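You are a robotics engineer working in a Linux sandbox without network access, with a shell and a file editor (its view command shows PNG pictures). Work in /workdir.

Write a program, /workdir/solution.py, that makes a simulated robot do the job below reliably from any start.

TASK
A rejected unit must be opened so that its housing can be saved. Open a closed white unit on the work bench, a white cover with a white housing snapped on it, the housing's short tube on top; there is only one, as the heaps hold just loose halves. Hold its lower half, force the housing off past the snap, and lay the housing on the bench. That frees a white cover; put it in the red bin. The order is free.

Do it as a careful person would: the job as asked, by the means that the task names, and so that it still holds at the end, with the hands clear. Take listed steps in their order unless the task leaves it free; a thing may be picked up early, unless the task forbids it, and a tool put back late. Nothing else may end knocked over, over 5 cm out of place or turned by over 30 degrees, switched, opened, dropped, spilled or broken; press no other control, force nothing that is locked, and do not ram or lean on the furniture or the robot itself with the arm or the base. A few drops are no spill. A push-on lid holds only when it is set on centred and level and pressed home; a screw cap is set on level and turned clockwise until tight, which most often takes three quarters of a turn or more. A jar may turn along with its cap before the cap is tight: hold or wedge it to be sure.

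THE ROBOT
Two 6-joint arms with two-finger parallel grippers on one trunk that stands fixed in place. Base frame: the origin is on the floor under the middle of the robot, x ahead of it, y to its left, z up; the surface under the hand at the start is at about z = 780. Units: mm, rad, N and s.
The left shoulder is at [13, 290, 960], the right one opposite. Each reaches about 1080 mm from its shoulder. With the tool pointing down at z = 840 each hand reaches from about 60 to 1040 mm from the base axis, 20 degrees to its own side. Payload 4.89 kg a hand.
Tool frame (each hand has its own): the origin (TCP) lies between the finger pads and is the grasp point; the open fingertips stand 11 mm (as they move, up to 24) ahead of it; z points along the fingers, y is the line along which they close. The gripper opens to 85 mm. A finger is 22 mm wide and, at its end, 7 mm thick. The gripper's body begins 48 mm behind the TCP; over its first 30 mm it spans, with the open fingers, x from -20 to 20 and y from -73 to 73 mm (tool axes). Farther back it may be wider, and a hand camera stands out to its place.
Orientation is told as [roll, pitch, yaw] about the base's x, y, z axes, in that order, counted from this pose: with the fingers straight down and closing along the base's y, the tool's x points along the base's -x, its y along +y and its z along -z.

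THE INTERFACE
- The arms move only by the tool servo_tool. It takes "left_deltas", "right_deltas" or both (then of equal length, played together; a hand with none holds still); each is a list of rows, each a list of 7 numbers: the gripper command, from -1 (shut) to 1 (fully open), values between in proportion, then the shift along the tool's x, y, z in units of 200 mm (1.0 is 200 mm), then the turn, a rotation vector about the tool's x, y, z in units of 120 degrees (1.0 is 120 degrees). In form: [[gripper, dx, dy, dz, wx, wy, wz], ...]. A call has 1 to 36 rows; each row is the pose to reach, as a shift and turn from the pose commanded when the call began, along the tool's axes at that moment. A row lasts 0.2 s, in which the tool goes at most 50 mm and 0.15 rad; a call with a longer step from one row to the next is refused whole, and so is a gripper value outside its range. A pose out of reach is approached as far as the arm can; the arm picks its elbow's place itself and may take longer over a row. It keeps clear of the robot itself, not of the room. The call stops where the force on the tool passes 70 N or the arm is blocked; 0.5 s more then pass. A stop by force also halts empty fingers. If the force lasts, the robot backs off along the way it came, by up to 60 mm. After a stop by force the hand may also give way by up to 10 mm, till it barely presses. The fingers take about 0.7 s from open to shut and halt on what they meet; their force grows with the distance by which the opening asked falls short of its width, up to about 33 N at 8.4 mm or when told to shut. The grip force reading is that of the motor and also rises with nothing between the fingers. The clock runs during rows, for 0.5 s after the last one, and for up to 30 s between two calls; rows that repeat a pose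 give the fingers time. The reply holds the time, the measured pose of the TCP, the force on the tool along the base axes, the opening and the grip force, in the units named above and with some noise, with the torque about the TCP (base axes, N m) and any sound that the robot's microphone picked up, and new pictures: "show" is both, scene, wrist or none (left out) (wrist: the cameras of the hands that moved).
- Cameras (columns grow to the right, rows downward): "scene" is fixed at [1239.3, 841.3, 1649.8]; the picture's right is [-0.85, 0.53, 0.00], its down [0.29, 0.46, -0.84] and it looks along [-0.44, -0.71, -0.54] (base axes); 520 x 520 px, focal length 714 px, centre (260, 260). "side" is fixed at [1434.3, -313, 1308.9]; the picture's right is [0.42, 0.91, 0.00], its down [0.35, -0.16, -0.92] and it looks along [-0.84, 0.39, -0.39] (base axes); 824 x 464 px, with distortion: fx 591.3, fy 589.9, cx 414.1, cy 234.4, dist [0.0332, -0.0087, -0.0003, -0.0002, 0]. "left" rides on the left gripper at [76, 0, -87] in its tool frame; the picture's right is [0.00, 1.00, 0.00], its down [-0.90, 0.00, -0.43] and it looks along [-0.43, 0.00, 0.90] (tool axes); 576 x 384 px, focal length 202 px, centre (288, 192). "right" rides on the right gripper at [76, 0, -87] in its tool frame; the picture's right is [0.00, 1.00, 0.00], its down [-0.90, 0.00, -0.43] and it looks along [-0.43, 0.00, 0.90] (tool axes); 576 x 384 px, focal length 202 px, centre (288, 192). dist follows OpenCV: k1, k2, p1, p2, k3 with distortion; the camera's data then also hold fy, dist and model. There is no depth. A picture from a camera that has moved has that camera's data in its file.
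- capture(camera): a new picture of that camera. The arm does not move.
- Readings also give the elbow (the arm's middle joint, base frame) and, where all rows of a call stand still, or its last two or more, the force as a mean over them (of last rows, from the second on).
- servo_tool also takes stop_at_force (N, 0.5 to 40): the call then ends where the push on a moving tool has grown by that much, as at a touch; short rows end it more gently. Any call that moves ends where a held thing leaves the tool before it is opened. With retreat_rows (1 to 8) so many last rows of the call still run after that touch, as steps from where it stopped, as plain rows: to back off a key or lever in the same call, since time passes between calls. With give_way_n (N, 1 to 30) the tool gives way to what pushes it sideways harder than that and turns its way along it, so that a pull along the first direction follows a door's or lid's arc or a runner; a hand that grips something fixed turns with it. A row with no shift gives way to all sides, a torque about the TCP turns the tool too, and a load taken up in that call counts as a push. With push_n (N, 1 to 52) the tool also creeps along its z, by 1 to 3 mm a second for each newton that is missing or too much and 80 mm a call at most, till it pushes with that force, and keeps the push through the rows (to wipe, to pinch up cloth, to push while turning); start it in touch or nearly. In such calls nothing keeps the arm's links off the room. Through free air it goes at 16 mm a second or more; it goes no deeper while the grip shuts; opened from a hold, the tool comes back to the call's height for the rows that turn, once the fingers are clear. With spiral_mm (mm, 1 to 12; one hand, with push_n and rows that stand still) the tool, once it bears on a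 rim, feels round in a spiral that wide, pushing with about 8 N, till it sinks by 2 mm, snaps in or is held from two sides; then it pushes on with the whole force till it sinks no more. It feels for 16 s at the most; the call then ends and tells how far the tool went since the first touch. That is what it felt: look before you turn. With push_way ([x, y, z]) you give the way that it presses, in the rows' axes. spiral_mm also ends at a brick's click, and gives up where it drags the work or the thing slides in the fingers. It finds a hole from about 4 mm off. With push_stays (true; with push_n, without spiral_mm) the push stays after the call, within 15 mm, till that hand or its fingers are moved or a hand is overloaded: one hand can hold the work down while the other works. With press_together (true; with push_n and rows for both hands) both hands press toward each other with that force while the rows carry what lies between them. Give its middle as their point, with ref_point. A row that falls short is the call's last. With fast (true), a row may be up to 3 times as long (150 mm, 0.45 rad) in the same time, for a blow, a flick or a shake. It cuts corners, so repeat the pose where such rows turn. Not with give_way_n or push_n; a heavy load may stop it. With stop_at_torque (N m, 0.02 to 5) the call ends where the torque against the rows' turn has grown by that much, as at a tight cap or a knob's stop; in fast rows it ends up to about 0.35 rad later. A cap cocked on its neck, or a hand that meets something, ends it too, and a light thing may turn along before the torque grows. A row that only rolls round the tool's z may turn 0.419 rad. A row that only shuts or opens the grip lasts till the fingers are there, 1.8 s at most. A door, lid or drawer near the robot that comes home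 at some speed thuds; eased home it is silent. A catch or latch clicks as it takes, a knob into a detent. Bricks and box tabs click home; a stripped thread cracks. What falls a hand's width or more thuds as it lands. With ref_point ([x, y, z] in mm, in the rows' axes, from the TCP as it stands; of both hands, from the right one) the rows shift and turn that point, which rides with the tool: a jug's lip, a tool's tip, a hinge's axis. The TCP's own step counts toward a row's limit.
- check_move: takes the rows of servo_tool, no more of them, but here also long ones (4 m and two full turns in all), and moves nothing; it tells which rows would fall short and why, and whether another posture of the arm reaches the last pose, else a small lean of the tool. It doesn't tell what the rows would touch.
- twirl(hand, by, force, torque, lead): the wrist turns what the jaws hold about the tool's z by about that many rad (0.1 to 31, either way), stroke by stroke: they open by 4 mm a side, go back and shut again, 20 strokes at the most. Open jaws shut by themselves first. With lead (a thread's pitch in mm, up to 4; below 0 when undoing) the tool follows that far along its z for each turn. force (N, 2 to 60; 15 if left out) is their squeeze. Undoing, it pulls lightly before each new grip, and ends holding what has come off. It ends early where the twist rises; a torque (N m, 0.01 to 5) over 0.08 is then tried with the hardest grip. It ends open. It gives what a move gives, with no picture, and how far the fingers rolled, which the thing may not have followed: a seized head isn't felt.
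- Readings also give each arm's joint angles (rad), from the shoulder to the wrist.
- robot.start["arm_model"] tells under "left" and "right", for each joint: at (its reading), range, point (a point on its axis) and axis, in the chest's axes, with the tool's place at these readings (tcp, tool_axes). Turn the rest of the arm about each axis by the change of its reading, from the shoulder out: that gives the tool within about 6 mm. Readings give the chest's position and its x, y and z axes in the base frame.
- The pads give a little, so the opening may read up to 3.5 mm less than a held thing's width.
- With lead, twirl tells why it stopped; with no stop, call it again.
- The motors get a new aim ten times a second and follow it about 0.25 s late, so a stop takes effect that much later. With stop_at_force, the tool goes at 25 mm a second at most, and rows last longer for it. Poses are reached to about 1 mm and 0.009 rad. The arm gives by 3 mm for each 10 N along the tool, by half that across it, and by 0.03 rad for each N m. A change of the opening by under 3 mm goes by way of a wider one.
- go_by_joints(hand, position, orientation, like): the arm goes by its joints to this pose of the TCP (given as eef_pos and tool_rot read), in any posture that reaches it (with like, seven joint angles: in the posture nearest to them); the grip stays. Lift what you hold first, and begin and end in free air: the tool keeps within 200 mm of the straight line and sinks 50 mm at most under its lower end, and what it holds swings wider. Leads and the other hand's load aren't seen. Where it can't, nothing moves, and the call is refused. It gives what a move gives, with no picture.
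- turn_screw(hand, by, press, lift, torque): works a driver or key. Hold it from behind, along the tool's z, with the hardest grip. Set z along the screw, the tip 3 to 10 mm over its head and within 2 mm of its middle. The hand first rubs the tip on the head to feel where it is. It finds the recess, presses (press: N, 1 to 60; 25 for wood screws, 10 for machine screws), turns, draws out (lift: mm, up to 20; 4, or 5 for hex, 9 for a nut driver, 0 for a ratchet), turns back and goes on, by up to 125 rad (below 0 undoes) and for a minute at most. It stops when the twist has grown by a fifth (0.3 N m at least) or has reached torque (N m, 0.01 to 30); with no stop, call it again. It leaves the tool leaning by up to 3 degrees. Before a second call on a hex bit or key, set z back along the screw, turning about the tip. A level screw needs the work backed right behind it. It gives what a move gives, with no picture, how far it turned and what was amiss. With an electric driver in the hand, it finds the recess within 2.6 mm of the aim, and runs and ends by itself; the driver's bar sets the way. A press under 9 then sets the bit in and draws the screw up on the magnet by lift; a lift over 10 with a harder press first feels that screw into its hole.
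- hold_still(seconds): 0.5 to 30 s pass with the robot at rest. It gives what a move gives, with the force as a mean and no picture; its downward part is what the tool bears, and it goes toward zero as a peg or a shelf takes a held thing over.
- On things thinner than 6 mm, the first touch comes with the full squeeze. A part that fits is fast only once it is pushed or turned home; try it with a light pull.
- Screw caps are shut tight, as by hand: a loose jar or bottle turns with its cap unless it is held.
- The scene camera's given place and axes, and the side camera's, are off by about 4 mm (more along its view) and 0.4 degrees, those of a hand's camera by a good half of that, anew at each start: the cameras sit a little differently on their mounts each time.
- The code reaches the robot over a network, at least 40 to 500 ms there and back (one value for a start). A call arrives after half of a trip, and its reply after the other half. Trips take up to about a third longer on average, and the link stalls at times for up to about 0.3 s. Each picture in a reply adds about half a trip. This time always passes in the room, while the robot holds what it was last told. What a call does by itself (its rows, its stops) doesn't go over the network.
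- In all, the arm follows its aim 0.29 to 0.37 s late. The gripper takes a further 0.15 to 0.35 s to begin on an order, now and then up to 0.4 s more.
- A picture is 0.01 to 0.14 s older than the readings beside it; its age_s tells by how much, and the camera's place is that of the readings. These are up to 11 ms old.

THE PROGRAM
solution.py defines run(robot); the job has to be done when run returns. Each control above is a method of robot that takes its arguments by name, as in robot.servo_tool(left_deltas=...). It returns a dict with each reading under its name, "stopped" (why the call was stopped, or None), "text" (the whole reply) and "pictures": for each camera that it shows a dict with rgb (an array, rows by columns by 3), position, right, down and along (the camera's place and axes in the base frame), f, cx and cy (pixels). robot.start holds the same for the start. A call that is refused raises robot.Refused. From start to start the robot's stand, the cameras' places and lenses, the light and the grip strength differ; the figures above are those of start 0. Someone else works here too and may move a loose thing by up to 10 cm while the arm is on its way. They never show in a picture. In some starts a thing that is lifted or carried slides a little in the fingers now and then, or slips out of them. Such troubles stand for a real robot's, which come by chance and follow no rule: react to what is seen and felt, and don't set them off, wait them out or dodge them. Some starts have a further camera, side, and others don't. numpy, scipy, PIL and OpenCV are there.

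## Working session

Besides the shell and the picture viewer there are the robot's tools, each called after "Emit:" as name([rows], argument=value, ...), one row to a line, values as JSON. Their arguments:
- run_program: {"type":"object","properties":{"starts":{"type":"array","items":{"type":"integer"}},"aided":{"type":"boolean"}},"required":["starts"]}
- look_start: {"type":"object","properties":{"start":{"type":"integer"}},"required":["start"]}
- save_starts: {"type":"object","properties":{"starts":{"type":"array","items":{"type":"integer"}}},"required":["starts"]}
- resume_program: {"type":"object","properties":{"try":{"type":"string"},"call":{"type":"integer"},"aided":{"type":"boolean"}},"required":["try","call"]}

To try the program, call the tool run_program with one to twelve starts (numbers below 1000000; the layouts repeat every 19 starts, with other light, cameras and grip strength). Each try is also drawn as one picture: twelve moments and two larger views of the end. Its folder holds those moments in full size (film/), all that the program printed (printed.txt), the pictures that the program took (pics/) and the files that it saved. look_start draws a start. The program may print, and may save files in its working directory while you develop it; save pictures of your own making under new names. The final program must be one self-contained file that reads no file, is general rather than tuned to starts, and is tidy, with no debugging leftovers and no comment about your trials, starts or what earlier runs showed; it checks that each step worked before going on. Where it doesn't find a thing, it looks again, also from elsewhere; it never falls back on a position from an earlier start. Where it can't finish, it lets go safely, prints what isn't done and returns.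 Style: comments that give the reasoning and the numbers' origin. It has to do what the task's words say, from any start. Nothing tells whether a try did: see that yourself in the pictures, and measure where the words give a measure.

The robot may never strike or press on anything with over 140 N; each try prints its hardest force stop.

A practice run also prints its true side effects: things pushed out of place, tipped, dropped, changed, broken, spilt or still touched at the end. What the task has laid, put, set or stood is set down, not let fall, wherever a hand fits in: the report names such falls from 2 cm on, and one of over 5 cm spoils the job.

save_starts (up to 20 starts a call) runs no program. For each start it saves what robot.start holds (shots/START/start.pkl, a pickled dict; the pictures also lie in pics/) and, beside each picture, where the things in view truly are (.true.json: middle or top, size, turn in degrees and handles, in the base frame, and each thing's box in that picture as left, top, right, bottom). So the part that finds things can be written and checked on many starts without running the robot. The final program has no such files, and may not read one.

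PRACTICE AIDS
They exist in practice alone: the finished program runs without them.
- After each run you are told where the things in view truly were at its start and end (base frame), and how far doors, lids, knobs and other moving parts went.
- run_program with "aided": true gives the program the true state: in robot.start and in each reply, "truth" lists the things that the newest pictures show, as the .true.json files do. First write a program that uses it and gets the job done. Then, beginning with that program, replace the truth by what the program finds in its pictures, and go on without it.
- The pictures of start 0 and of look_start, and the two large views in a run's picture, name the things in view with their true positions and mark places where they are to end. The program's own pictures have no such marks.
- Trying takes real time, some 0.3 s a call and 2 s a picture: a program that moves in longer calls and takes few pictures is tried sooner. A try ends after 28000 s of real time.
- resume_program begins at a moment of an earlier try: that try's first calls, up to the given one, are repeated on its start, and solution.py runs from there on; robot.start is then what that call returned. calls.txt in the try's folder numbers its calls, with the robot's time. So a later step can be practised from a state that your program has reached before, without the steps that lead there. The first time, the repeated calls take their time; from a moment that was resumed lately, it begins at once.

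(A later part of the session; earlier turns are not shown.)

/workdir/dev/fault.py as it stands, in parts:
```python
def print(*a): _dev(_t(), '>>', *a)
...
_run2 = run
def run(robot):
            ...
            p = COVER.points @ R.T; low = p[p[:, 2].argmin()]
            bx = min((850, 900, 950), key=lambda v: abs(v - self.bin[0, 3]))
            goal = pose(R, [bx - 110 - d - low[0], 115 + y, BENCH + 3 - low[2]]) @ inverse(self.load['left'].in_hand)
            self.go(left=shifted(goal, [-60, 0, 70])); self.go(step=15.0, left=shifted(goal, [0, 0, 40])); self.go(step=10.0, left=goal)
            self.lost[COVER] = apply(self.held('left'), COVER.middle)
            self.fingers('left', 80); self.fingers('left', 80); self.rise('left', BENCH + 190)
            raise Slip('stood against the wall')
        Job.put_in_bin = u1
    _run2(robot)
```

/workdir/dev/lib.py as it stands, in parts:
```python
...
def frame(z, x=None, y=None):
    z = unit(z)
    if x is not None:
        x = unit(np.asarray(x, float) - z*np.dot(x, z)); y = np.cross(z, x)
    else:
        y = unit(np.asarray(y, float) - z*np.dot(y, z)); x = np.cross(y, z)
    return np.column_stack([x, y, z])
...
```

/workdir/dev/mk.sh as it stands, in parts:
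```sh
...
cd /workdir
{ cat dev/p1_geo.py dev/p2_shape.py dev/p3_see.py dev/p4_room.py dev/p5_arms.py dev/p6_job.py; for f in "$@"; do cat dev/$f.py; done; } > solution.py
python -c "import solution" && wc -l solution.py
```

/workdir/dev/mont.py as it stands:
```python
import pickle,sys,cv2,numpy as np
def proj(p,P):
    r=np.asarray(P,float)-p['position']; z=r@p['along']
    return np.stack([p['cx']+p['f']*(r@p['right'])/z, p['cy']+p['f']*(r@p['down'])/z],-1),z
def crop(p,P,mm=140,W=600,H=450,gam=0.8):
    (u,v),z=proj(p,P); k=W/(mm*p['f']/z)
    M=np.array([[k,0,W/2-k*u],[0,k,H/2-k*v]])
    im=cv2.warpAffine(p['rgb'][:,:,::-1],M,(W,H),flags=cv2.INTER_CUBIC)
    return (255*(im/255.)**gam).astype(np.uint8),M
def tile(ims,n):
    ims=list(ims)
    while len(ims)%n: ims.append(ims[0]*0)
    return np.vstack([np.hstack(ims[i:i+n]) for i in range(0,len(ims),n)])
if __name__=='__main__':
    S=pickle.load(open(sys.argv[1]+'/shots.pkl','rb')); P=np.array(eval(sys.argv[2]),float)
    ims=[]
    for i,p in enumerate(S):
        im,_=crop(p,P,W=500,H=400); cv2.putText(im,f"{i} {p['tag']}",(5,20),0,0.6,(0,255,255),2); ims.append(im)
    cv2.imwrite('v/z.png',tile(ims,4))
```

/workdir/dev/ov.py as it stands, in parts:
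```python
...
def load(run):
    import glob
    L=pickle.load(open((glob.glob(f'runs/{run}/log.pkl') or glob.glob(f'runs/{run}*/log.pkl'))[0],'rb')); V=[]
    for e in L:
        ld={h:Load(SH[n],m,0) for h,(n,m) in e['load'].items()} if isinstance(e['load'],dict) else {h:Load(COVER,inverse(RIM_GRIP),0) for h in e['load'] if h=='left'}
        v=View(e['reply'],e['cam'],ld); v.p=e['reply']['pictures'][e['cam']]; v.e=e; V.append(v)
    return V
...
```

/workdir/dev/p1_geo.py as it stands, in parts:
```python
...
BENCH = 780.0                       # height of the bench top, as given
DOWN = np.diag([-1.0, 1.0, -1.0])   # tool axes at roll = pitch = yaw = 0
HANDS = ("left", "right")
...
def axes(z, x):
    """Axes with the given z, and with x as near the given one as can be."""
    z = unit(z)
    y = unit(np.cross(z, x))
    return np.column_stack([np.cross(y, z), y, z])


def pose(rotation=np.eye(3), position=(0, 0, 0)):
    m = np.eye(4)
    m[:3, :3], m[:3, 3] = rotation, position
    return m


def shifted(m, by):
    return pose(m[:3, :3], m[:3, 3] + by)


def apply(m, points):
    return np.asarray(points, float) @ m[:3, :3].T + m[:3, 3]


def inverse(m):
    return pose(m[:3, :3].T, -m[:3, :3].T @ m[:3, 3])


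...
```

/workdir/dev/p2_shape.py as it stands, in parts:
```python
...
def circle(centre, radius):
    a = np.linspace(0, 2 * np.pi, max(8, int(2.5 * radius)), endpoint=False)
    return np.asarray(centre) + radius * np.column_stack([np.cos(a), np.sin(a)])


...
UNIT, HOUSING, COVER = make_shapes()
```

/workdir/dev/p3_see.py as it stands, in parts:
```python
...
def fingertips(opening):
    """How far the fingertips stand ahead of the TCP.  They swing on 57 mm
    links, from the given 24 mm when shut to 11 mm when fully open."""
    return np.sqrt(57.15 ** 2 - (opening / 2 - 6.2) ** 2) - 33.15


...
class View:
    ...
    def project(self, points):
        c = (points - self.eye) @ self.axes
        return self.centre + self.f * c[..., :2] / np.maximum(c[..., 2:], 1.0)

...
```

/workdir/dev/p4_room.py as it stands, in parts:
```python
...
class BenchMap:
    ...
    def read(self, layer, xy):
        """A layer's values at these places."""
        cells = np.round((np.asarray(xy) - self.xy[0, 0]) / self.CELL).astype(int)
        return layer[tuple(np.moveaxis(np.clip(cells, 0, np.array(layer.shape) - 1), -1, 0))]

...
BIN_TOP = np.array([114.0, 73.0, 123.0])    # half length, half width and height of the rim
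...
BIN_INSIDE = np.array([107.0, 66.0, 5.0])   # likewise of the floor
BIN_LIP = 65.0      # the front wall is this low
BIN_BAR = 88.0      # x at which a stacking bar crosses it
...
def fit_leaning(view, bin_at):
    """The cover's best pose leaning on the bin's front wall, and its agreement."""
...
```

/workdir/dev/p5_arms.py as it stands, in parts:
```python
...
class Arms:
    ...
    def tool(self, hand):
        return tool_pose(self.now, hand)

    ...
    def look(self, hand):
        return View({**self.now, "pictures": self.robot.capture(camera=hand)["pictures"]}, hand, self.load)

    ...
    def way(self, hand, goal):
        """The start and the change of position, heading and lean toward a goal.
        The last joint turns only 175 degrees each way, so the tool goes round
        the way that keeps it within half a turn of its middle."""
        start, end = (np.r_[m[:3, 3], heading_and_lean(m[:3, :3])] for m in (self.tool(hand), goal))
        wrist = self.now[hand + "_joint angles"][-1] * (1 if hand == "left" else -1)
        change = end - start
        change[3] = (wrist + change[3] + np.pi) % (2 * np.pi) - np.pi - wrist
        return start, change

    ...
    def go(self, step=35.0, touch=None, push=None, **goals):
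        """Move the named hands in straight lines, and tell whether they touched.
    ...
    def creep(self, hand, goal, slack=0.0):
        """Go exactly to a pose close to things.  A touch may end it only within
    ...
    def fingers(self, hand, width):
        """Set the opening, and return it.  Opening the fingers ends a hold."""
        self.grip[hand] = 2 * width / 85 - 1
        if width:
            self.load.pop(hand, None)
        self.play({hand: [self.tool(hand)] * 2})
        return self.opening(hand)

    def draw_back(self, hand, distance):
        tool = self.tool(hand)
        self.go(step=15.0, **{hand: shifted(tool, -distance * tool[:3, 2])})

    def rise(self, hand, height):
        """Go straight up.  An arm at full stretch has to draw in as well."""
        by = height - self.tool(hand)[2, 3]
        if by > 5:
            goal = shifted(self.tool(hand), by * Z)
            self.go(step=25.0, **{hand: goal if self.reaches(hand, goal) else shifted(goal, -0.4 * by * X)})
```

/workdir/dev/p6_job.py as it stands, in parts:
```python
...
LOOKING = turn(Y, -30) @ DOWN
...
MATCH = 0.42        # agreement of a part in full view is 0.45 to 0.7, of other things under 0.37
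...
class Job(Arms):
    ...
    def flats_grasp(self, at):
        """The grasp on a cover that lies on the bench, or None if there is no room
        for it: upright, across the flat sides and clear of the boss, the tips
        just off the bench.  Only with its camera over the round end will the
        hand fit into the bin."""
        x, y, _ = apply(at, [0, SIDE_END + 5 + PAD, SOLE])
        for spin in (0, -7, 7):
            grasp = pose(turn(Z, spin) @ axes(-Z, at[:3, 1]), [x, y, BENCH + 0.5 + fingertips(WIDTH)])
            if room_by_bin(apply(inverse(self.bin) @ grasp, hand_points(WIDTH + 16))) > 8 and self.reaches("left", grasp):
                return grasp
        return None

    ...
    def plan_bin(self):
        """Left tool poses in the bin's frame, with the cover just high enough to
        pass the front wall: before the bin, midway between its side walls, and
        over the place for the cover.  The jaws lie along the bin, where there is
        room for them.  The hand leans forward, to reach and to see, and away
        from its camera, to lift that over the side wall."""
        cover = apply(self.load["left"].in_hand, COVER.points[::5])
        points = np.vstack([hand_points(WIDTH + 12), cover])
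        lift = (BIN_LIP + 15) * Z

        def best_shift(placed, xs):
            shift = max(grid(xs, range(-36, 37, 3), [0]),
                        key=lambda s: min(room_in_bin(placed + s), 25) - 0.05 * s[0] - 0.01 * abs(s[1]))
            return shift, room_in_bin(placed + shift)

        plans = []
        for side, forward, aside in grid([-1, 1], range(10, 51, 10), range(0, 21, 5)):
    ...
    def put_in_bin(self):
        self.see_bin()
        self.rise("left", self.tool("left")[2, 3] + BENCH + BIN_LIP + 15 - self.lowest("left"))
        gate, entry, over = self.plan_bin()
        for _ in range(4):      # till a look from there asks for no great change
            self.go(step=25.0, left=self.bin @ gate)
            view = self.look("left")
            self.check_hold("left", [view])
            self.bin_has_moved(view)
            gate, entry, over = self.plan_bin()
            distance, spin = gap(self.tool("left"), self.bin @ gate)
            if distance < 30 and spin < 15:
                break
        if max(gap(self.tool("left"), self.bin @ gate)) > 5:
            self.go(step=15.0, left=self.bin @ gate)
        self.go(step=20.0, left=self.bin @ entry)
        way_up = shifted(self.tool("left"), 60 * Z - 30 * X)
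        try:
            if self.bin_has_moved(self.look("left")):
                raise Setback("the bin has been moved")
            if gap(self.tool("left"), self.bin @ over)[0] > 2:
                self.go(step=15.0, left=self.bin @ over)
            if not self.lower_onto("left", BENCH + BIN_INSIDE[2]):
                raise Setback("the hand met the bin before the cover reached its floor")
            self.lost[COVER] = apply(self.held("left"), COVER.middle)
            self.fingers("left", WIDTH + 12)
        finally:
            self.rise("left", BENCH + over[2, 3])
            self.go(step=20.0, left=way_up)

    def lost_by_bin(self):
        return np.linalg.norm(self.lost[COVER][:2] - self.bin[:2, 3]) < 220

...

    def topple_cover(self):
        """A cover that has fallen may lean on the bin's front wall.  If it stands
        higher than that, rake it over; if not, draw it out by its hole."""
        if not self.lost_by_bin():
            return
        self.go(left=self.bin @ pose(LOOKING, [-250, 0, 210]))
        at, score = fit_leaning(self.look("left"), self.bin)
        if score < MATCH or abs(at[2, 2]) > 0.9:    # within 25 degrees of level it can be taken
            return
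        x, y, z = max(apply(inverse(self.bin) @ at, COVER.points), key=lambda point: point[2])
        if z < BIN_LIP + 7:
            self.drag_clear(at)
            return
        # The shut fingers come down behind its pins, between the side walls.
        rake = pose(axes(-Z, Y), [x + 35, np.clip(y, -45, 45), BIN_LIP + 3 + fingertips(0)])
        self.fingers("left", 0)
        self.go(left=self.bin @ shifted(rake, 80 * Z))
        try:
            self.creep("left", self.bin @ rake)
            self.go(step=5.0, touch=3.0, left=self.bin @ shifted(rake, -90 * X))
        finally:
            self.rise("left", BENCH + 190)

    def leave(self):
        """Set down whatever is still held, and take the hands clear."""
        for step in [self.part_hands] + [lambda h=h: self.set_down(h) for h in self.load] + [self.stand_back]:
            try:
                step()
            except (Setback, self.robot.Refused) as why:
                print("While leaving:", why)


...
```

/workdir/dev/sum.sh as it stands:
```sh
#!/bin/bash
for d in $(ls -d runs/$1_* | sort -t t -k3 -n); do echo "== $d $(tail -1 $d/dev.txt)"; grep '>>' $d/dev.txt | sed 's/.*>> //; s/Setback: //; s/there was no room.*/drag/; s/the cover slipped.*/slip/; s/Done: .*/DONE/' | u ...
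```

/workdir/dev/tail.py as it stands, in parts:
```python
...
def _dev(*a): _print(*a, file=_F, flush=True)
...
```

```bash
cd /workdir && for s in 0 13; do echo == $s; grep -v -e search -e white_in runs/025_start$s/dev.txt | awk '$1>85' | cut -c1-150 | head -20; done; echo == 1; grep -v -e search -e white_in -e find_bin runs/025_start1/dev.txt | cut -c1-170 | head -48
```

```text
== 0
CASE ('lean', (38, 1, 82, 0)) /workdir/runs/025_start0
 95.8 >> Setback: stood against the wall
102.6 find_bin v[8] [949.2 116.2] 0.0
104.6 find_bin v[9] [949.3 116.1] 1.5
106.5 find_bin v[10] [949.2 114.2] 0.4
110.5 fit_leaning 0.53 [-145.3   -2.1   39.5] n[ 91.9   0.4 -39.3] top 76
115.2 fingers left 0.3
160.3 >> Setback: the cover is not to be seen
172.9 find_bin v[21] [948.8 115.5] 0.3
174.8 find_bin v[22] [951.3 115.7] 1.9
176.7 find_bin v[23] [950.5 114.9] 1.0
180.9 fit_leaning 0.51 [-134.5   -0.2   36.4] n[-94.9 -12.2  29.1] top 78
186.0 fingers left 0.0
230.2 >> Setback: the cover is not to be seen
242.9 find_bin v[34] [948.9 116.1] 0.7
244.8 find_bin v[35] [949.  116.1] 0.8
246.6 find_bin v[36] [949. 115.] 0.9
250.8 fit_leaning 0.55 [-144.5   -1.5   39.1] n[ 91.8  -1.3 -39.6] top 75
254.7 fingers left 0.3
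304.1 >> Setback: the cover is not to be seen
== 13
CASE ('lean', (55, -1, 72, 20)) /workdir/runs/025_start13
 85.9 find_bin v[7] [847.5 118.6] 2.5
102.5 >> Setback: stood against the wall
113.2 fit_leaning 0.64 [-131.4   20.5   31. ] n[-83.5  -4.4  54.8] top 70
119.2 fingers left 0.0
129.7 touch [array([713. , 135.6, 843.2])] [[0.1, 0.5, 1.4]]
132.9 pushed [710.2 192.6 837.8] [-1.2, -1.7, 2.1]
136.1 pushed [710.1 245.8 833. ] [0.1, -1.8, 2.6]
138.1 drag_clear [683.6 132.3 842.4] -> [709.2 243.7 823.5]
173.1 >> Setback: the cover is not to be seen
185.9 find_bin v[18] None
185.9 >> Setback: the bin is no longer where it was
185.9 find_bin v[19] [845.6 160.7] -19.5
190.2 find_bin v[20] [837.6 158.6] -22.6
192.3 find_bin v[21] [838.3 157.1] -21.9
194.4 find_bin v[22] [837.9 156.7] -22.7
198.7 fit_leaning 0.27 [-114.9  -65.3   38.7] n[-86.   46.5  20.9] top 80
229.6 >> Setback: the cover is not to be seen
242.4 find_bin v[33] [842.3 154.4] -23.3
244.5 find_bin v[34] [846.2 153.2] -23.4
== 1
CASE ('lean', (66, 1, 65, 0)) /workdir/runs/025_start1
 18.1 hover unit [ 594.6 -148.7  805.2] n[13.1 16.5 97.7] u[ 99.1  -0.9 -13.2]
 29.1 fingers right 25.6
 35.9 lost {'unit': array([578.9,   4.1, 849.4])} None
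 37.1 lost {'unit': array([578.9,   4.1, 849.4])} stopped in row 1 (right hand): the held thing left the tool; the commanded pose is now the measured one
 37.1 >> Setback: stopped in row 1 (right hand): the held thing left the tool; the commanded pose is now the measured one
 60.9 hover unit [580.7   8.9 805.1] n[10.1 18.  97.9] u[ 97.4  18.2 -13.4]
 73.2 fingers right 25.7
 86.4 check_hold right True off [ 3.1  0.8 14.6] rot [  0.6 -25.2  -0.1]
 92.2 check_hold right True off [ 2.   0.1 15.2] rot [  2.5 -22.8   0.9]
101.8 >> Setback: the right hand fell short of its aim
108.5 check_hold right True off [ 3.7  0.6 12.9] rot [  0.3 -24.2  -0.3]
130.7 fingers left 64.1
130.7 miss 0.0 tcp [  0.6   8.7 -48.2]
137.3 pull pop True
141.3 check_hold right True off [ 2.9  0.  15.1] rot [  2.3 -24.6   0.8]
150.7 pushed [544.7 111.8 853.9] [-0.1, 0.2, 0.0]
150.7 lower_onto right True -2.1
183.1 >> Setback: stood against the wall
203.2 fit_leaning 0.24 [-121.8   24.5   32.4] n[-95.1 -10.9  28.9] top 69
235.1 >> Setback: the left hand fell short of its aim
248.5 fit_leaning 0.27 [-118.7   25.3   29.2] n[-93.2 -14.9  33. ] top 66
276.9 hover cover [743.3 108.2 791.3] n[  2.    4.  -99.9] u[28.1 95.9  4.4]
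276.9 flats_grasp None
285.9 fingers left 0.2
299.9 touch [array([750.3, 105.4, 807.8])] [[0.3, 0.2, 0.0]]
303.3 pushed [696.6  90.3 806.4] [2.5, 1.5, 3.5]
306.7 pushed [644.1  74.5 806.4] [3.0, 0.2, 3.7]
309.4 drag_clear [752.7 107.6 747.6] -> [646.3  75.  788.2]
309.4 >> Setback: there was no room to take the cover; it has been slid into the open
333.5 hover cover [640.5  78.  790. ] n[  -1.1   -1.  -100. ] u[25.5 96.7 -1.3]
333.5 flats_grasp None
345.1 fingers left 0.0
356.6 touch [array([648.2,  74.7, 808.6])] [[-1.1, -0.6, 1.0]]
362.2 pushed [570.5  -3.4 806.4] [1.5, 1.9, 4.2]
365.0 drag_clear [648.6  75.5 746.2] -> [571.5  -2.1 786.8]
365.0 >> Setback: there was no room to take the cover; it has been slid into the open
390.5 hover cover [566.3   6.  789.9] n[  -1.2    0.1 -100. ] u[31.  95.1 -0.2]
390.5 flats_grasp None
402.9 fingers left 0.1
414.7 touch [array([575.3,   2.8, 807.7])] [[-0.2, 0.1, 0.0]]
418.1 pushed [618.3  39.9 806.4] [-3.0, -2.7, 4.3]
421.5 pushed [659.2  75.2 806.2] [-3.0, -1.2, 5.9]
424.4 drag_clear [574.3   3.4 746. ] -> [658.3  74.9 786.6]
424.4 >> Setback: there was no room to take the cover; it has been slid into the open
452.6 hover cover [646.5  75.1 790.4] n[  -1.6   -1.6 -100. ] u[17.2 98.5 -1.8]
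452.6 flats_grasp None
465.8 fingers left 0.1
```

```bash
cd /workdir && python - <<'E'
import sys; sys.path.insert(0,'dev')
from ov import *
ims=[]
for r,c in (('025_start0',(812,112,815.)),('025_start13',(715,135,815.))):
    V=load(r); ks=[k for k,v in enumerate(V) if v.camera=='left' and 98<v.e['reply']['time_s']][:8]
    ks=[ks[i] for i in (0,1,3,5)]
    for k in ks:
        im,M=crop(V[k].p,np.array(c),mm=220,W=400,H=340,gam=0.7); cv2.putText(im,f"{k} {V[k].e['reply']['time_s']}",(5,20),0,0.6,(0,255,255),2); ims.append(im)
cv2.imwrite('v/z.png',tile(ims,4))
E
```

```text
(no output)
```

View /workdir/v/z.png

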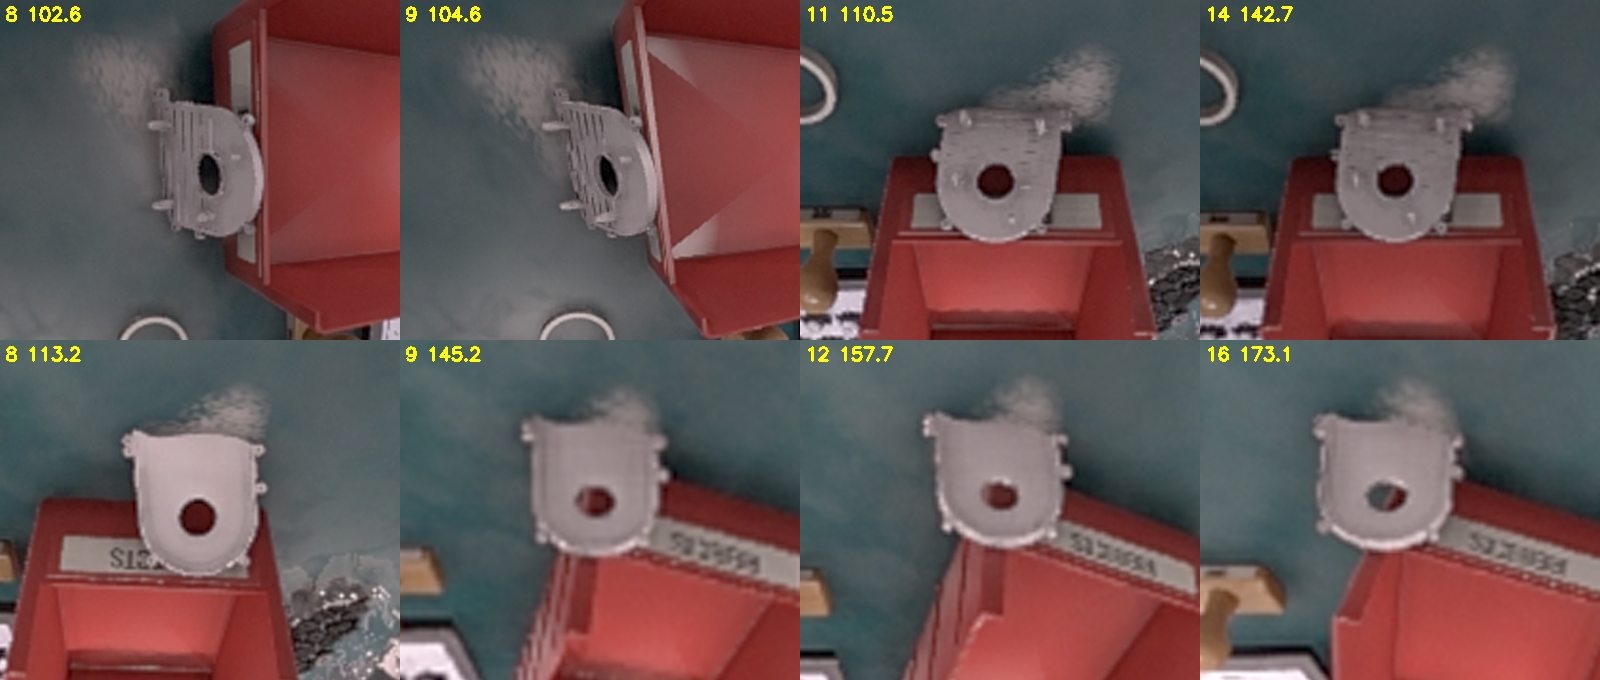

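```bash
cd /workdir && python - <<'E'
import sys; sys.path.insert(0,'dev')
from ov import *
V=load('025_start1')
for k,v in enumerate(V):
    r=v.e['reply']
    if v.camera=='left' and 200<r['time_s']<460: print(k,r['time_s'],r['left_eef_pos'],np.degrees(r['left_tool_rot']).round(),np.degrees(r['left_joint angles']).round(),[ (kk,vv) for kk,vv in r.items() if 'allow' in kk or 'reach' in kk])
V=load('021_start9'); B=pose(position=[950,115,780]); ims=[]
ks=[k for k,v in enumerate(V) if v.camera=='left' and not v.e['load'] and v.eye[0]>700 and v.eye[2]>1000][:3]
V2=load('025_start0')
for v in [V[k] for k in ks]+[V2[11]]:
    im,M=crop(v.p,np.array([836,115,845.]),mm=180,W=480,H=480,gam=0.7)
    for (x,z),c in (((-112,65),(0,255,0)),((-112,72),(255,255,0)),((-110,0),(0,255,255))):
        px=v.project(apply(B,[[x,y,z] for y in range(-60,61,6)]))@M[:,:2].T+M[:,2]
        for q in px: cv2.circle(im,(int(q[0]),int(q[1])),1,c,-1)
    ims.append(im)
cv2.imwrite('v/z.png',tile(ims,4))
E
awk '$2>320 && $2<346' runs/025_start1/calls.txt | tr '\n' ';'
```

```text
17 203.2 [648.1, 110.9, 990.6] [  0. -30.   0.] [ 20.  17.   0. 105. 151. 100.  17.] [("left joints allow a turn about the tool's z of", [3.316, -2.618])]
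18 209.9 [440.3, 230.4, 1127.4] [ -0. -30.   0.] [ 11. -26.   0. 124. 127.  95.  10.] [("left joints allow a turn about the tool's z of", [3.142, -2.793]), ("right joints allow a turn about the tool's z of", [2.793, -3.142])]
20 219.8 [601.9, 117.0, 1034.1] [  0. -30.   0.] [ 21.   9.   0. 109. 146. 101.  18.] [("left joints allow a turn about the tool's z of", [3.316, -2.618])]
21 248.5 [648.0, 111.6, 990.0] [ -0. -30.   0.] [ 20.  17.   0. 106. 152. 100.  17.] [("left joints allow a turn about the tool's z of", [3.316, -2.618])]
22 255.2 [441.7, 228.9, 1130.4] [ -0. -30.   0.] [ 12. -25.   0. 123. 127.  96.  10.] [("left joints allow a turn about the tool's z of", [3.142, -2.793]), ("right joints allow a turn about the tool's z of", [2.793, -3.142])]
24 265.0 [603.0, 118.0, 1030.3] [  0. -30.  -0.] [ 21.   9.   0. 109. 147. 100.  18.] [("left joints allow a turn about the tool's z of", [3.316, -2.618])]
25 276.9 [747.6, 101.2, 926.4] [ -0.  -0. 144.] [ 15.  40.   0.  68. 107.  90. 159.] [("left joints allow a turn about the tool's z of", [5.76, -0.175])]
26 316.8 [438.3, 230.9, 1128.8] [  0. -30.  -0.] [ 12. -26.   0. 124. 127.  96.  10.] [("left joints allow a turn about the tool's z of", [3.142, -2.793]), ("right joints allow a turn about the tool's z of", [2.793, -3.142])]
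28 333.5 [651.4, 66.2, 930.1] [  0.   0. 145.] [ 20.  30.   0.  83. 113.  90. 165.] [("left joints allow a turn about the tool's z of", [5.934, -0.175])]
29 372.6 [439.2, 227.7, 1128.0] [ -0. -30.   0.] [ 12. -25.   0. 123. 127.  96.  10.] [("left joints allow a turn about the tool's z of", [3.142, -2.793]), ("right joints allow a turn about the tool's z of", [2.793, -3.142])]
31 390.5 [578.4, -3.2, 928.0] [ -0.   0. 142.] [ 28.  28.   0.  87. 115.  90. 169.] [("left joints allow a turn about the tool's z of", [5.934, 0.0])]
32 432.2 [439.2, 233.2, 1129.9] [ -0. -30.   0.] [ 11. -26.   0. 124. 127.  96.  10.] [("left joints allow a turn about the tool's z of", [3.142, -2.793]), ("right joints allow a turn about the tool's z of", [2.793, -3.142])]
34 452.6 [654.7, 68.5, 928.1] [  0.  -0. 150.] [ 19.  31.   0.  82. 113.  90. 169.] [("left joints allow a turn about the tool's z of", [5.934, 0.0])]
156 326.8 s servo_tool;157 327.4 s check_move;158 327.8 s check_move;159 333.5 s servo_tool;160 333.9 s capture;161 337.4 s check_move;162 337.8 s check_move;163 338.3 s check_move;164 338.7 s check_move;165 339.1 s check_move;166 339.6 s check_move;167 340.0 s check_move;168 340.4 s check_move;169 340.9 s check_move;170 341.4 s check_move;171 341.9 s check_move;172 342.4 s check_move;173 342.8 s check_move;174 345.1 s servo_tool;
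```

View /workdir/v/z.png

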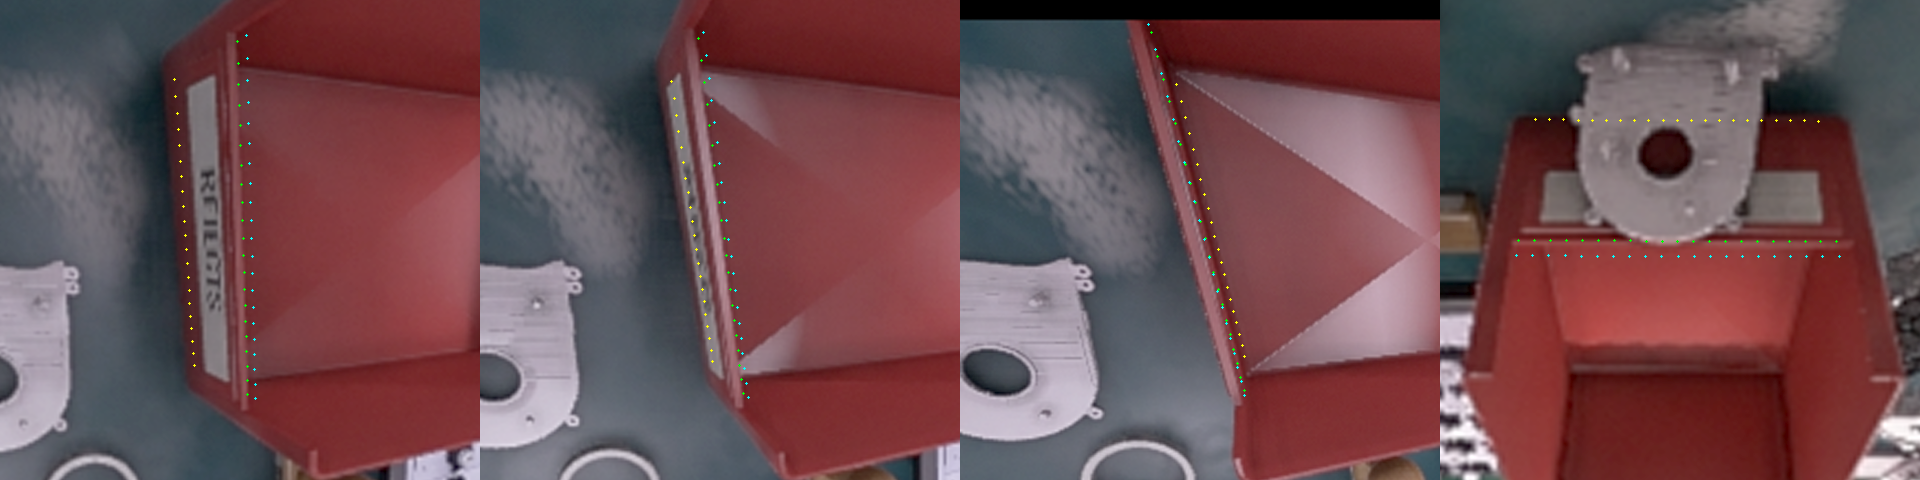

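```bash
cd /workdir && python - <<'E'
s=open('dev/p6_job.py').read()
a=s.index('    def topple_cover(self):'); b=s.index('    def leave(self):')
s=s[:a]+'''    def topple_cover(self):
        """A cover that has fallen may lean on the bin's front wall.  Push its
        foot in till its top stands above the wall, and rake that over."""
        if not self.lost_by_bin():
            return
        self.go(left=self.bin @ pose(LOOKING, [-250, 0, 210]))
        at, score = fit_leaning(self.look("left"), self.bin)
        if score < MATCH or abs(at[2, 2]) > 0.9:    # within 25 degrees of level it can be taken
            return
        points = apply(inverse(self.bin) @ at, COVER.points)
        foot, top = points[points[:, 2] < points[:, 2].min() + 15].mean(0), points[points[:, 2].argmax()]
        wall = -BIN_TOP[0]
        self.fingers("left", 0)
        if top[2] < BIN_LIP + 15:
            self.brush(LOOKING, [points[:, 0].min() - 25, foot[1], 9], [wall - 26, foot[1], 9])
        y = np.clip(top[1], -45, 45)    # between the side walls
        self.brush(axes(-Z, Y), [wall + 35, y, BIN_LIP + 3], [wall - 55, y, BIN_LIP + 3])

    def brush(self, rotation, start, end):
        """A light stroke of the shut fingertips, given in the bin's frame."""
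        first, last = (self.bin @ pose(rotation, tips - rotation[:, 2] * fingertips(0)) for tips in (start, end))
        self.go(left=shifted(first, 90 * Z))
        try:
            self.creep("left", first)
            self.go(step=5.0, touch=2.5, left=last)
        finally:
            self.draw_back("left", 110)

'''+s[b:]
s=s.replace("        for spin in (0, -7, 7):\n","        for spin in (0, -7, 7, -13, 13):    # the wrist misses 20 degrees of the circle\n")
s=s.replace("lift = (BIN_LIP + 15) * Z","lift = (BIN_LIP + 12) * Z").replace("BENCH + BIN_LIP + 15 - self.lowest","BENCH + BIN_LIP + 12 - self.lowest")
open('dev/p6_job.py','w').write(s)
s=open('dev/p4_room.py').read()
s=s.replace("BIN_LIP = 65.0 ","BIN_LIP = 68.0 ")
open('dev/p4_room.py','w').write(s)
s=open('dev/p5_arms.py').read()
s=s.replace('''        wrist = self.now[hand + "_joint angles"][-1] * (1 if hand == "left" else -1)
        change = end - start
''','''        side = 1 if hand == "left" else -1
        swing = np.diff([np.arctan2(p[1] - side * SHOULDER, p[0]) for p in (start, end)])[0]
        wrist = side * self.now[hand + "_joint angles"][-1] - swing    # it undoes the arm's swing
        change = end - start
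''')
open('dev/p5_arms.py','w').write(s)
s=open('dev/p1_geo.py').read()
s=s.replace('''DOWN = np.diag''','''SHOULDER = 290.0                    # y of the left shoulder, as given
DOWN = np.diag''')
open('dev/p1_geo.py','w').write(s)
s=open('dev/fault.py').read()
s=s.replace('''    _run2(robot)''','''    _run2(robot)
    if kind == 'lean' and arg[0] == 38:
        j = _J[0]; j.fingers('left', 0); bx = min((850, 900, 950), key=lambda v: abs(v - j.bin[0, 3]))
        for x in (-114, -110):
            p = pose(axes(-Z, Y), [bx + x, 115, BENCH + 80 + fingertips(0)])
            j.go(left=shifted(p, 80 * Z)); j.go(left=p); j.go(step=1.0, touch=1.5, left=shifted(p, -25 * Z))
            _dev('LIP', j.tool('left')[2, 3] - fingertips(0) - BENCH, j.now['left_ft_force']); j.rise('left', BENCH + 200)
''')
open('dev/fault.py','w').write(s)
E
sed "s/= CASES/= [('lean',(38,1,82,0)),('lean',(42,-1,87,10)),('lean',(50,1,78,-15)),('lean',(55,-1,80,20)),('lean',(58,1,72,0)),('lean',(33,1,83,0))]/; s/{TAG}/c/" dev/fault.py > dev/fault1.py; dev/mk.sh tail fault1; rm -f dev.txt
```

```text
1369 solution.py
```

Emit:
run_program(starts=[0,4,7,13,14,15], aided=true)

```text
start 0: the program ran to its end; ended at 316 s after 166 calls; force stops 0; side effects: none; picture: runs/026_start0/film.png
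truly, at the start (base frame, mm): plastic cover middle [641.0, -157.0, 789.0], turned -89.0 degrees; reject bin middle [950.0, 115.0, 842.0], turned -90.0 degrees; spray bottle trigger middle [820.0, -354.0, 1005.0], turned to -0.0 degrees (shut 0.0, open 20.0); plastic housing middle [645.0, -147.0, 814.0], turned -89.0 degrees
truly, at the end (base frame, mm): plastic cover middle [955.0, 95.0, 793.0], turned 90.0 degrees; reject bin middle [954.0, 114.0, 842.0], turned -90.0 degrees; plastic housing middle [629.0, -112.0, 797.0], turned -90.0 degrees; spray bottle trigger middle [820.0, -354.0, 1005.0], turned to -0.0 degrees (shut 0.0, open 20.0)
truly, parts that move: spray bottle trigger turns from 0 (shut) to 20 (open) degrees: -0 at the start, -0 to -0 on the way, -0 at the end; ink pad lid turns from 180 (shut) to 0 (open) degrees: -0 at the start, -0 to -0 on the way, -0 at the end

start 4: the program ran to its end; ended at 131 s after 81 calls; force stops 0; side effects: none; picture: runs/026_start4/film.png
truly, at the start (base frame, mm): plastic cover middle [591.0, -157.0, 789.0], turned -89.0 degrees; reject bin middle [900.0, 115.0, 842.0], turned -90.0 degrees; spray bottle trigger middle [770.0, -353.0, 1005.0], turned to -0.0 degrees (shut 0.0, open 20.0); plastic housing middle [595.0, -147.0, 814.0], turned -89.0 degrees; spray bottle middle [770.0, -390.0, 915.0], turned -90.0 degrees; ink pad middle [779.0, -250.0, 784.0], turned -90.0 degrees; lot card middle [785.0, -105.0, 781.0], turned -87.0 degrees; empty tape core middle [730.0, 0.0, 785.0], turned -90.0 degrees
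truly, at the end (base frame, mm): plastic cover middle [917.0, 88.0, 793.0], turned 99.0 degrees; reject bin middle [900.0, 115.0, 842.0], turned -90.0 degrees; spray bottle trigger middle [770.0, -353.0, 1005.0], turned to -0.0 degrees (shut 0.0, open 20.0); plastic housing middle [576.0, -112.0, 797.0], turned -90.0 degrees; spray bottle middle [770.0, -390.0, 915.0], turned -90.0 degrees
truly, parts that move: spray bottle trigger turns from 0 (shut) to 20 (open) degrees: -0 at the start, -0 to -0 on the way, -0 at the end; ink pad lid turns from 180 (shut) to 0 (open) degrees: -0 at the start, -0 to -0 on the way, -0 at the end

start 7: the program ran to its end; ended at 583 s after 268 calls; force stops 0; side effects: none; picture: runs/026_start7/film.png
truly, at the start (base frame, mm): plastic cover middle [591.0, -157.0, 789.0], turned -89.0 degrees; reject bin middle [900.0, 115.0, 842.0], turned -90.0 degrees; spray bottle trigger middle [770.0, -353.0, 1005.0], turned to -0.0 degrees (shut 0.0, open 20.0); plastic housing middle [595.0, -147.0, 814.0], turned -89.0 degrees; spray bottle middle [770.0, -390.0, 915.0], turned -90.0 degrees
truly, at the end (base frame, mm): plastic cover middle [901.0, 95.0, 793.0], turned 93.0 degrees; reject bin middle [902.0, 115.0, 842.0], turned -90.0 degrees; spray bottle trigger middle [770.0, -353.0, 1005.0], turned to -0.0 degrees (shut 0.0, open 20.0); plastic housing middle [577.0, -113.0, 797.0], turned -90.0 degrees; spray bottle middle [770.0, -390.0, 915.0], turned -90.0 degrees
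truly, parts that move: spray bottle trigger turns from 0 (shut) to 20 (open) degrees: -0 at the start, -0 to -0 on the way, -0 at the end; ink pad lid turns from 180 (shut) to 0 (open) degrees: -0 at the start, -0 to -0 on the way, -0 at the end

start 13: the program ran to its end; ended at 195 s after 113 calls; force stops 0; side effects: none; picture: runs/026_start13/film.png
truly, at the start (base frame, mm): plastic cover middle [541.0, -157.0, 789.0], turned -89.0 degrees; reject bin middle [850.0, 115.0, 842.0], turned -90.0 degrees; spray bottle trigger middle [720.0, -353.0, 1005.0], turned to -0.0 degrees (shut 0.0, open 20.0); plastic housing middle [545.0, -147.0, 814.0], turned -89.0 degrees; spray bottle middle [720.0, -390.0, 915.0], turned -90.0 degrees; ink pad middle [729.0, -250.0, 784.0], turned -90.0 degrees; lot card middle [735.0, -105.0, 781.0], turned -87.0 degrees; empty tape core middle [680.0, 0.0, 785.0], turned -90.0 degrees
truly, at the end (base frame, mm): plastic cover middle [853.0, 96.0, 793.0], turned 93.0 degrees; reject bin middle [850.0, 115.0, 842.0], turned -90.0 degrees; spray bottle trigger middle [720.0, -353.0, 1005.0], turned to -0.0 degrees (shut 0.0, open 20.0); plastic housing middle [524.0, -113.0, 797.0], turned -86.0 degrees; spray bottle middle [720.0, -390.0, 915.0], turned -90.0 degrees
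truly, parts that move: spray bottle trigger turns from 0 (shut) to 20 (open) degrees: -0 at the start, -0 to -0 on the way, -0 at the end; ink pad lid turns from 180 (shut) to 0 (open) degrees: -0 at the start, -0 to -0 on the way, -0 at the end; top bench drawer unit drawer slides from 0 (shut) to 455 (open) mm: 0 at the start, 0 to 0 on the way, 0 at the end

start 14: the program ran to its end; ended at 148 s after 80 calls; force stops 0; side effects: none; picture: runs/026_start14/film.png
truly, at the start (base frame, mm): plastic cover middle [591.0, -157.0, 789.0], turned -89.0 degrees; reject bin middle [900.0, 115.0, 842.0], turned -90.0 degrees; spray bottle trigger middle [770.0, -354.0, 1005.0], turned to -0.0 degrees (shut 0.0, open 20.0); plastic housing middle [595.0, -147.0, 814.0], turned -89.0 degrees; spray bottle middle [770.0, -390.0, 915.0], turned -90.0 degrees
truly, at the end (base frame, mm): plastic cover middle [915.0, 89.0, 793.0], turned 100.0 degrees; reject bin middle [900.0, 115.0, 842.0], turned -90.0 degrees; spray bottle trigger middle [770.0, -354.0, 1005.0], turned to -0.0 degrees (shut 0.0, open 20.0); plastic housing middle [567.0, -112.0, 797.0], turned -90.0 degrees; spray bottle middle [770.0, -390.0, 915.0], turned -90.0 degrees
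truly, parts that move: spray bottle trigger turns from 0 (shut) to 20 (open) degrees: -0 at the start, -0 to -0 on the way, -0 at the end; ink pad lid turns from 180 (shut) to 0 (open) degrees: -0 at the start, -0 to -0 on the way, -0 at the end; top bench drawer unit drawer slides from 0 (shut) to 455 (open) mm: 0 at the start, 0 to 0 on the way, 0 at the end

start 15: the program ran to its end; ended at 253 s after 143 calls; force stops 0; side effects: none; picture: runs/026_start15/film.png
truly, at the start (base frame, mm): plastic cover middle [541.0, -157.0, 789.0], turned -89.0 degrees; reject bin middle [850.0, 115.0, 842.0], turned -90.0 degrees; spray bottle trigger middle [720.0, -353.0, 1005.0], turned to -0.0 degrees (shut 0.0, open 20.0); plastic housing middle [545.0, -147.0, 814.0], turned -89.0 degrees; spray bottle middle [720.0, -390.0, 915.0], turned -90.0 degrees; empty tape core middle [680.0, 0.0, 785.0], turned -90.0 degrees
truly, at the end (base frame, mm): plastic cover middle [850.0, 94.0, 793.0], turned 94.0 degrees; reject bin middle [850.0, 115.0, 842.0], turned -90.0 degrees; rubber stamp middle [800.0, -10.0, 819.0], turned -90.0 degrees; empty tape core middle [680.0, 0.0, 785.0], turned -90.0 degrees; black pawl middle [840.0, 245.0, 788.0], turned -120.0 degrees; black pawl middle [851.0, 235.0, 786.0], turned -125.0 degrees; black pawl middle [863.0, 231.0, 785.0], turned -113.0 degrees; black pawl middle [829.0, 257.0, 782.0], turned -14.0 degrees; black pawl middle [844.0, 259.0, 786.0], turned -135.0 degrees; black pawl middle [876.0, 229.0, 783.0], turned 125.0 degrees; black pawl middle [835.0, 271.0, 784.0], turned -79.0 degrees; black pawl middle [864.0, 257.0, 786.0], turned -82.0 degrees; black pawl middle [889.0, 234.0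, 788.0], turned -164.0 degrees; black pawl middle [879.0, 247.0, 786.0], turned 88.0 degrees; black pawl middle [836.0, 283.0, 786.0], turned -158.0 degrees; black pawl middle [851.0, 280.0, 786.0], turned 66.0 degrees
truly, parts that move: spray bottle trigger turns from 0 (shut) to 20 (open) degrees: -0 at the start, -0 to -0 on the way, -0 at the end; ink pad lid turns from 180 (shut) to 0 (open) degrees: -0 at the start, -0 to -0 on the way, -0 at the end; top bench drawer unit drawer slides from 0 (shut) to 455 (open) mm: 0 at the start, 0 to 0 on the way, 0 at the end
```

```bash
cd /workdir && dev/sum.sh 026; grep -e CASE -e fit_leaning -e LIP runs/026_*/dev.txt | cut -c1-150
```

```text
== runs/026_start0 time 315.7
 stood against the wall; the cover is not to be seen; DONE;
== runs/026_start4 time 130.9
 the left hand fell short of its aim; DONE;
== runs/026_start7 time 583.3
 stood against the wall; the cover is not to be seen x5; DONE;
== runs/026_start13 time 195.0
 stood against the wall; DONE;
== runs/026_start14 time 147.7
 the left hand fell short of its aim; DONE;
== runs/026_start15 LIP 69.03730335567593 [0.1, -0.3, -0.2]
 stood against the wall; DONE;
runs/026_start0/dev.txt:CASE ('lean', (58, 1, 72, 0)) /workdir/runs/026_start0
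runs/026_start0/dev.txt:112.1 fit_leaning 0.54 [-153.6   -2.9   35.2] n[ 78.4  -8.6 -61.5] top 65
runs/026_start0/dev.txt:208.9 fit_leaning 0.58 [-141.7   -2.8   30.3] n[-89.4  -3.3  44.8] top 71
runs/026_start13/dev.txt:CASE ('lean', (33, 1, 83, 0)) /workdir/runs/026_start13
runs/026_start13/dev.txt:118.7 fit_leaning 0.27 [-112.9   25.3   26. ] n[-90.7 -21.2  36.5] top 64
runs/026_start14/dev.txt:CASE ('lean', (42, -1, 87, 10)) /workdir/runs/026_start14
runs/026_start15/dev.txt:CASE ('lean', (38, 1, 82, 0)) /workdir/runs/026_start15
runs/026_start15/dev.txt:119.8 fit_leaning 0.52 [-132.2   -8.3   35.9] n[-95.9 -10.3  26.4] top 78
runs/026_start15/dev.txt:LIP 69.13730335567584 [0.1, -1.1, -0.8]
runs/026_start15/dev.txt:LIP 69.03730335567593 [0.1, -0.3, -0.2]
runs/026_start4/dev.txt:CASE ('lean', (55, -1, 80, 20)) /workdir/runs/026_start4
runs/026_start7/dev.txt:CASE ('lean', (50, 1, 78, -15)) /workdir/runs/026_start7
runs/026_start7/dev.txt:121.9 fit_leaning 0.55 [-139.9  -18.    33.5] n[-92.1 -11.   37.5] top 75
runs/026_start7/dev.txt:230.0 fit_leaning 0.23 [-113.9   26.3   26.8] n[-99.4  -3.4  10.6] top 63
runs/026_start7/dev.txt:299.5 fit_leaning 0.23 [-112.4   26.    24.8] n[-99.   -6.2  13. ] top 61
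runs/026_start7/dev.txt:367.5 fit_leaning 0.28 [-129.6   23.1   33. ] n[-86.6  20.9  45.4] top 75
runs/026_start7/dev.txt:435.8 fit_leaning 0.28 [-128.3   23.9   29.2] n[-70.3 -30.   64.5] top 64
runs/026_start7/dev.txt:503.1 fit_leaning 0.25 [-140.5   21.9   52.4] n[-98.5  16.9  -1.9] top 95
```

```bash
cd /workdir && grep -v -e white_in -e find_bin runs/026_start7/dev.txt | awk '$1>120' | cut -c1-130 | awk 'NR<14 || /hover|flats|>>/'; python - <<'E'
import sys; sys.path.insert(0,'dev')
from ov import *
ims=[]
for r,c,ts in (('026_start7',(720,100,800.),(121,150,229,505)),('026_start0',(790,110,800.),(112,150,208,230))):
    V=load(r)
    for t in ts:
        k=[k for k,v in enumerate(V) if v.camera=='left' and t<v.e['reply']['time_s']][0]
        im,M=crop(V[k].p,np.array(c),mm=320,W=400,H=340,gam=0.7); cv2.putText(im,f"{k} {V[k].e['reply']['time_s']}",(5,20),0,0.6,(0,255,255),2); ims.append(im)
cv2.imwrite('v/z.png',tile(ims,4))
E
```

```text
CASE ('lean', (50, 1, 78, -15)) /workdir/runs/026_start7
121.9 search cover v[11] 0.55 [722.9  90.3 838. ] n[-92.1 -11.   37.5] u[  8.1 -99.2  -9.4]
121.9 fit_leaning 0.55 [-139.9  -18.    33.5] n[-92.1 -11.   37.5] top 75
127.2 fingers left 0.1
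166.7 search cover v[12, 13] 0.39 [ 576.7 -110.3  825.3] n[ -0.8  -2.7 100. ] u[100.   -0.4   0.8]
180.4 search cover v[15, 16] 0.46 [ 576.6 -109.6  826.6] n[ -0.9  -2.7 100. ] u[100.    0.1   0.9]
180.4 search housing v[15, 16] 0.61 [ 576.2 -108.8  817.9] n[ -1.7  -1.3 100. ] u[100.    1.4   1.7]
192.4 search cover v[17, 18] 0.40 [ 574.5 -110.7  827.4] n[-1.4 -5.5 99.8] u[100.    1.1   1.5]
203.7 search cover v[19, 20] 0.40 [ 575.1 -111.7  828.6] n[ -1.7   1.2 100. ] u[100.    1.    1.7]
203.7 >> Setback: the cover is not to be seen
230.0 fit_leaning 0.23 [-113.9   26.3   26.8] n[-99.4  -3.4  10.6] top 63
236.9 search cover v[25, 26] 0.41 [ 575.5 -111.7  826.9] n[-0.1 -5.7 99.8] u[99.9  3.3  0.3]
250.4 search cover v[28, 29] 0.46 [ 576.4 -109.6  826.9] n[-1.8 -3.  99.9] u[100.   -0.1   1.8]
273.2 >> Setback: the cover is not to be seen
342.2 >> Setback: the cover is not to be seen
409.6 >> Setback: the cover is not to be seen
478.0 >> Setback: the cover is not to be seen
525.4 hover cover [720.8  77.5 789. ] n[-17.    3.1  98.5] u[-54.2  83.2 -12. ]
525.4 flats_grasp [708.6  69.9 798.3] z[   0.    0. -100.]
583.3 >> Done: housing on the bench, cover in the red bin.
```

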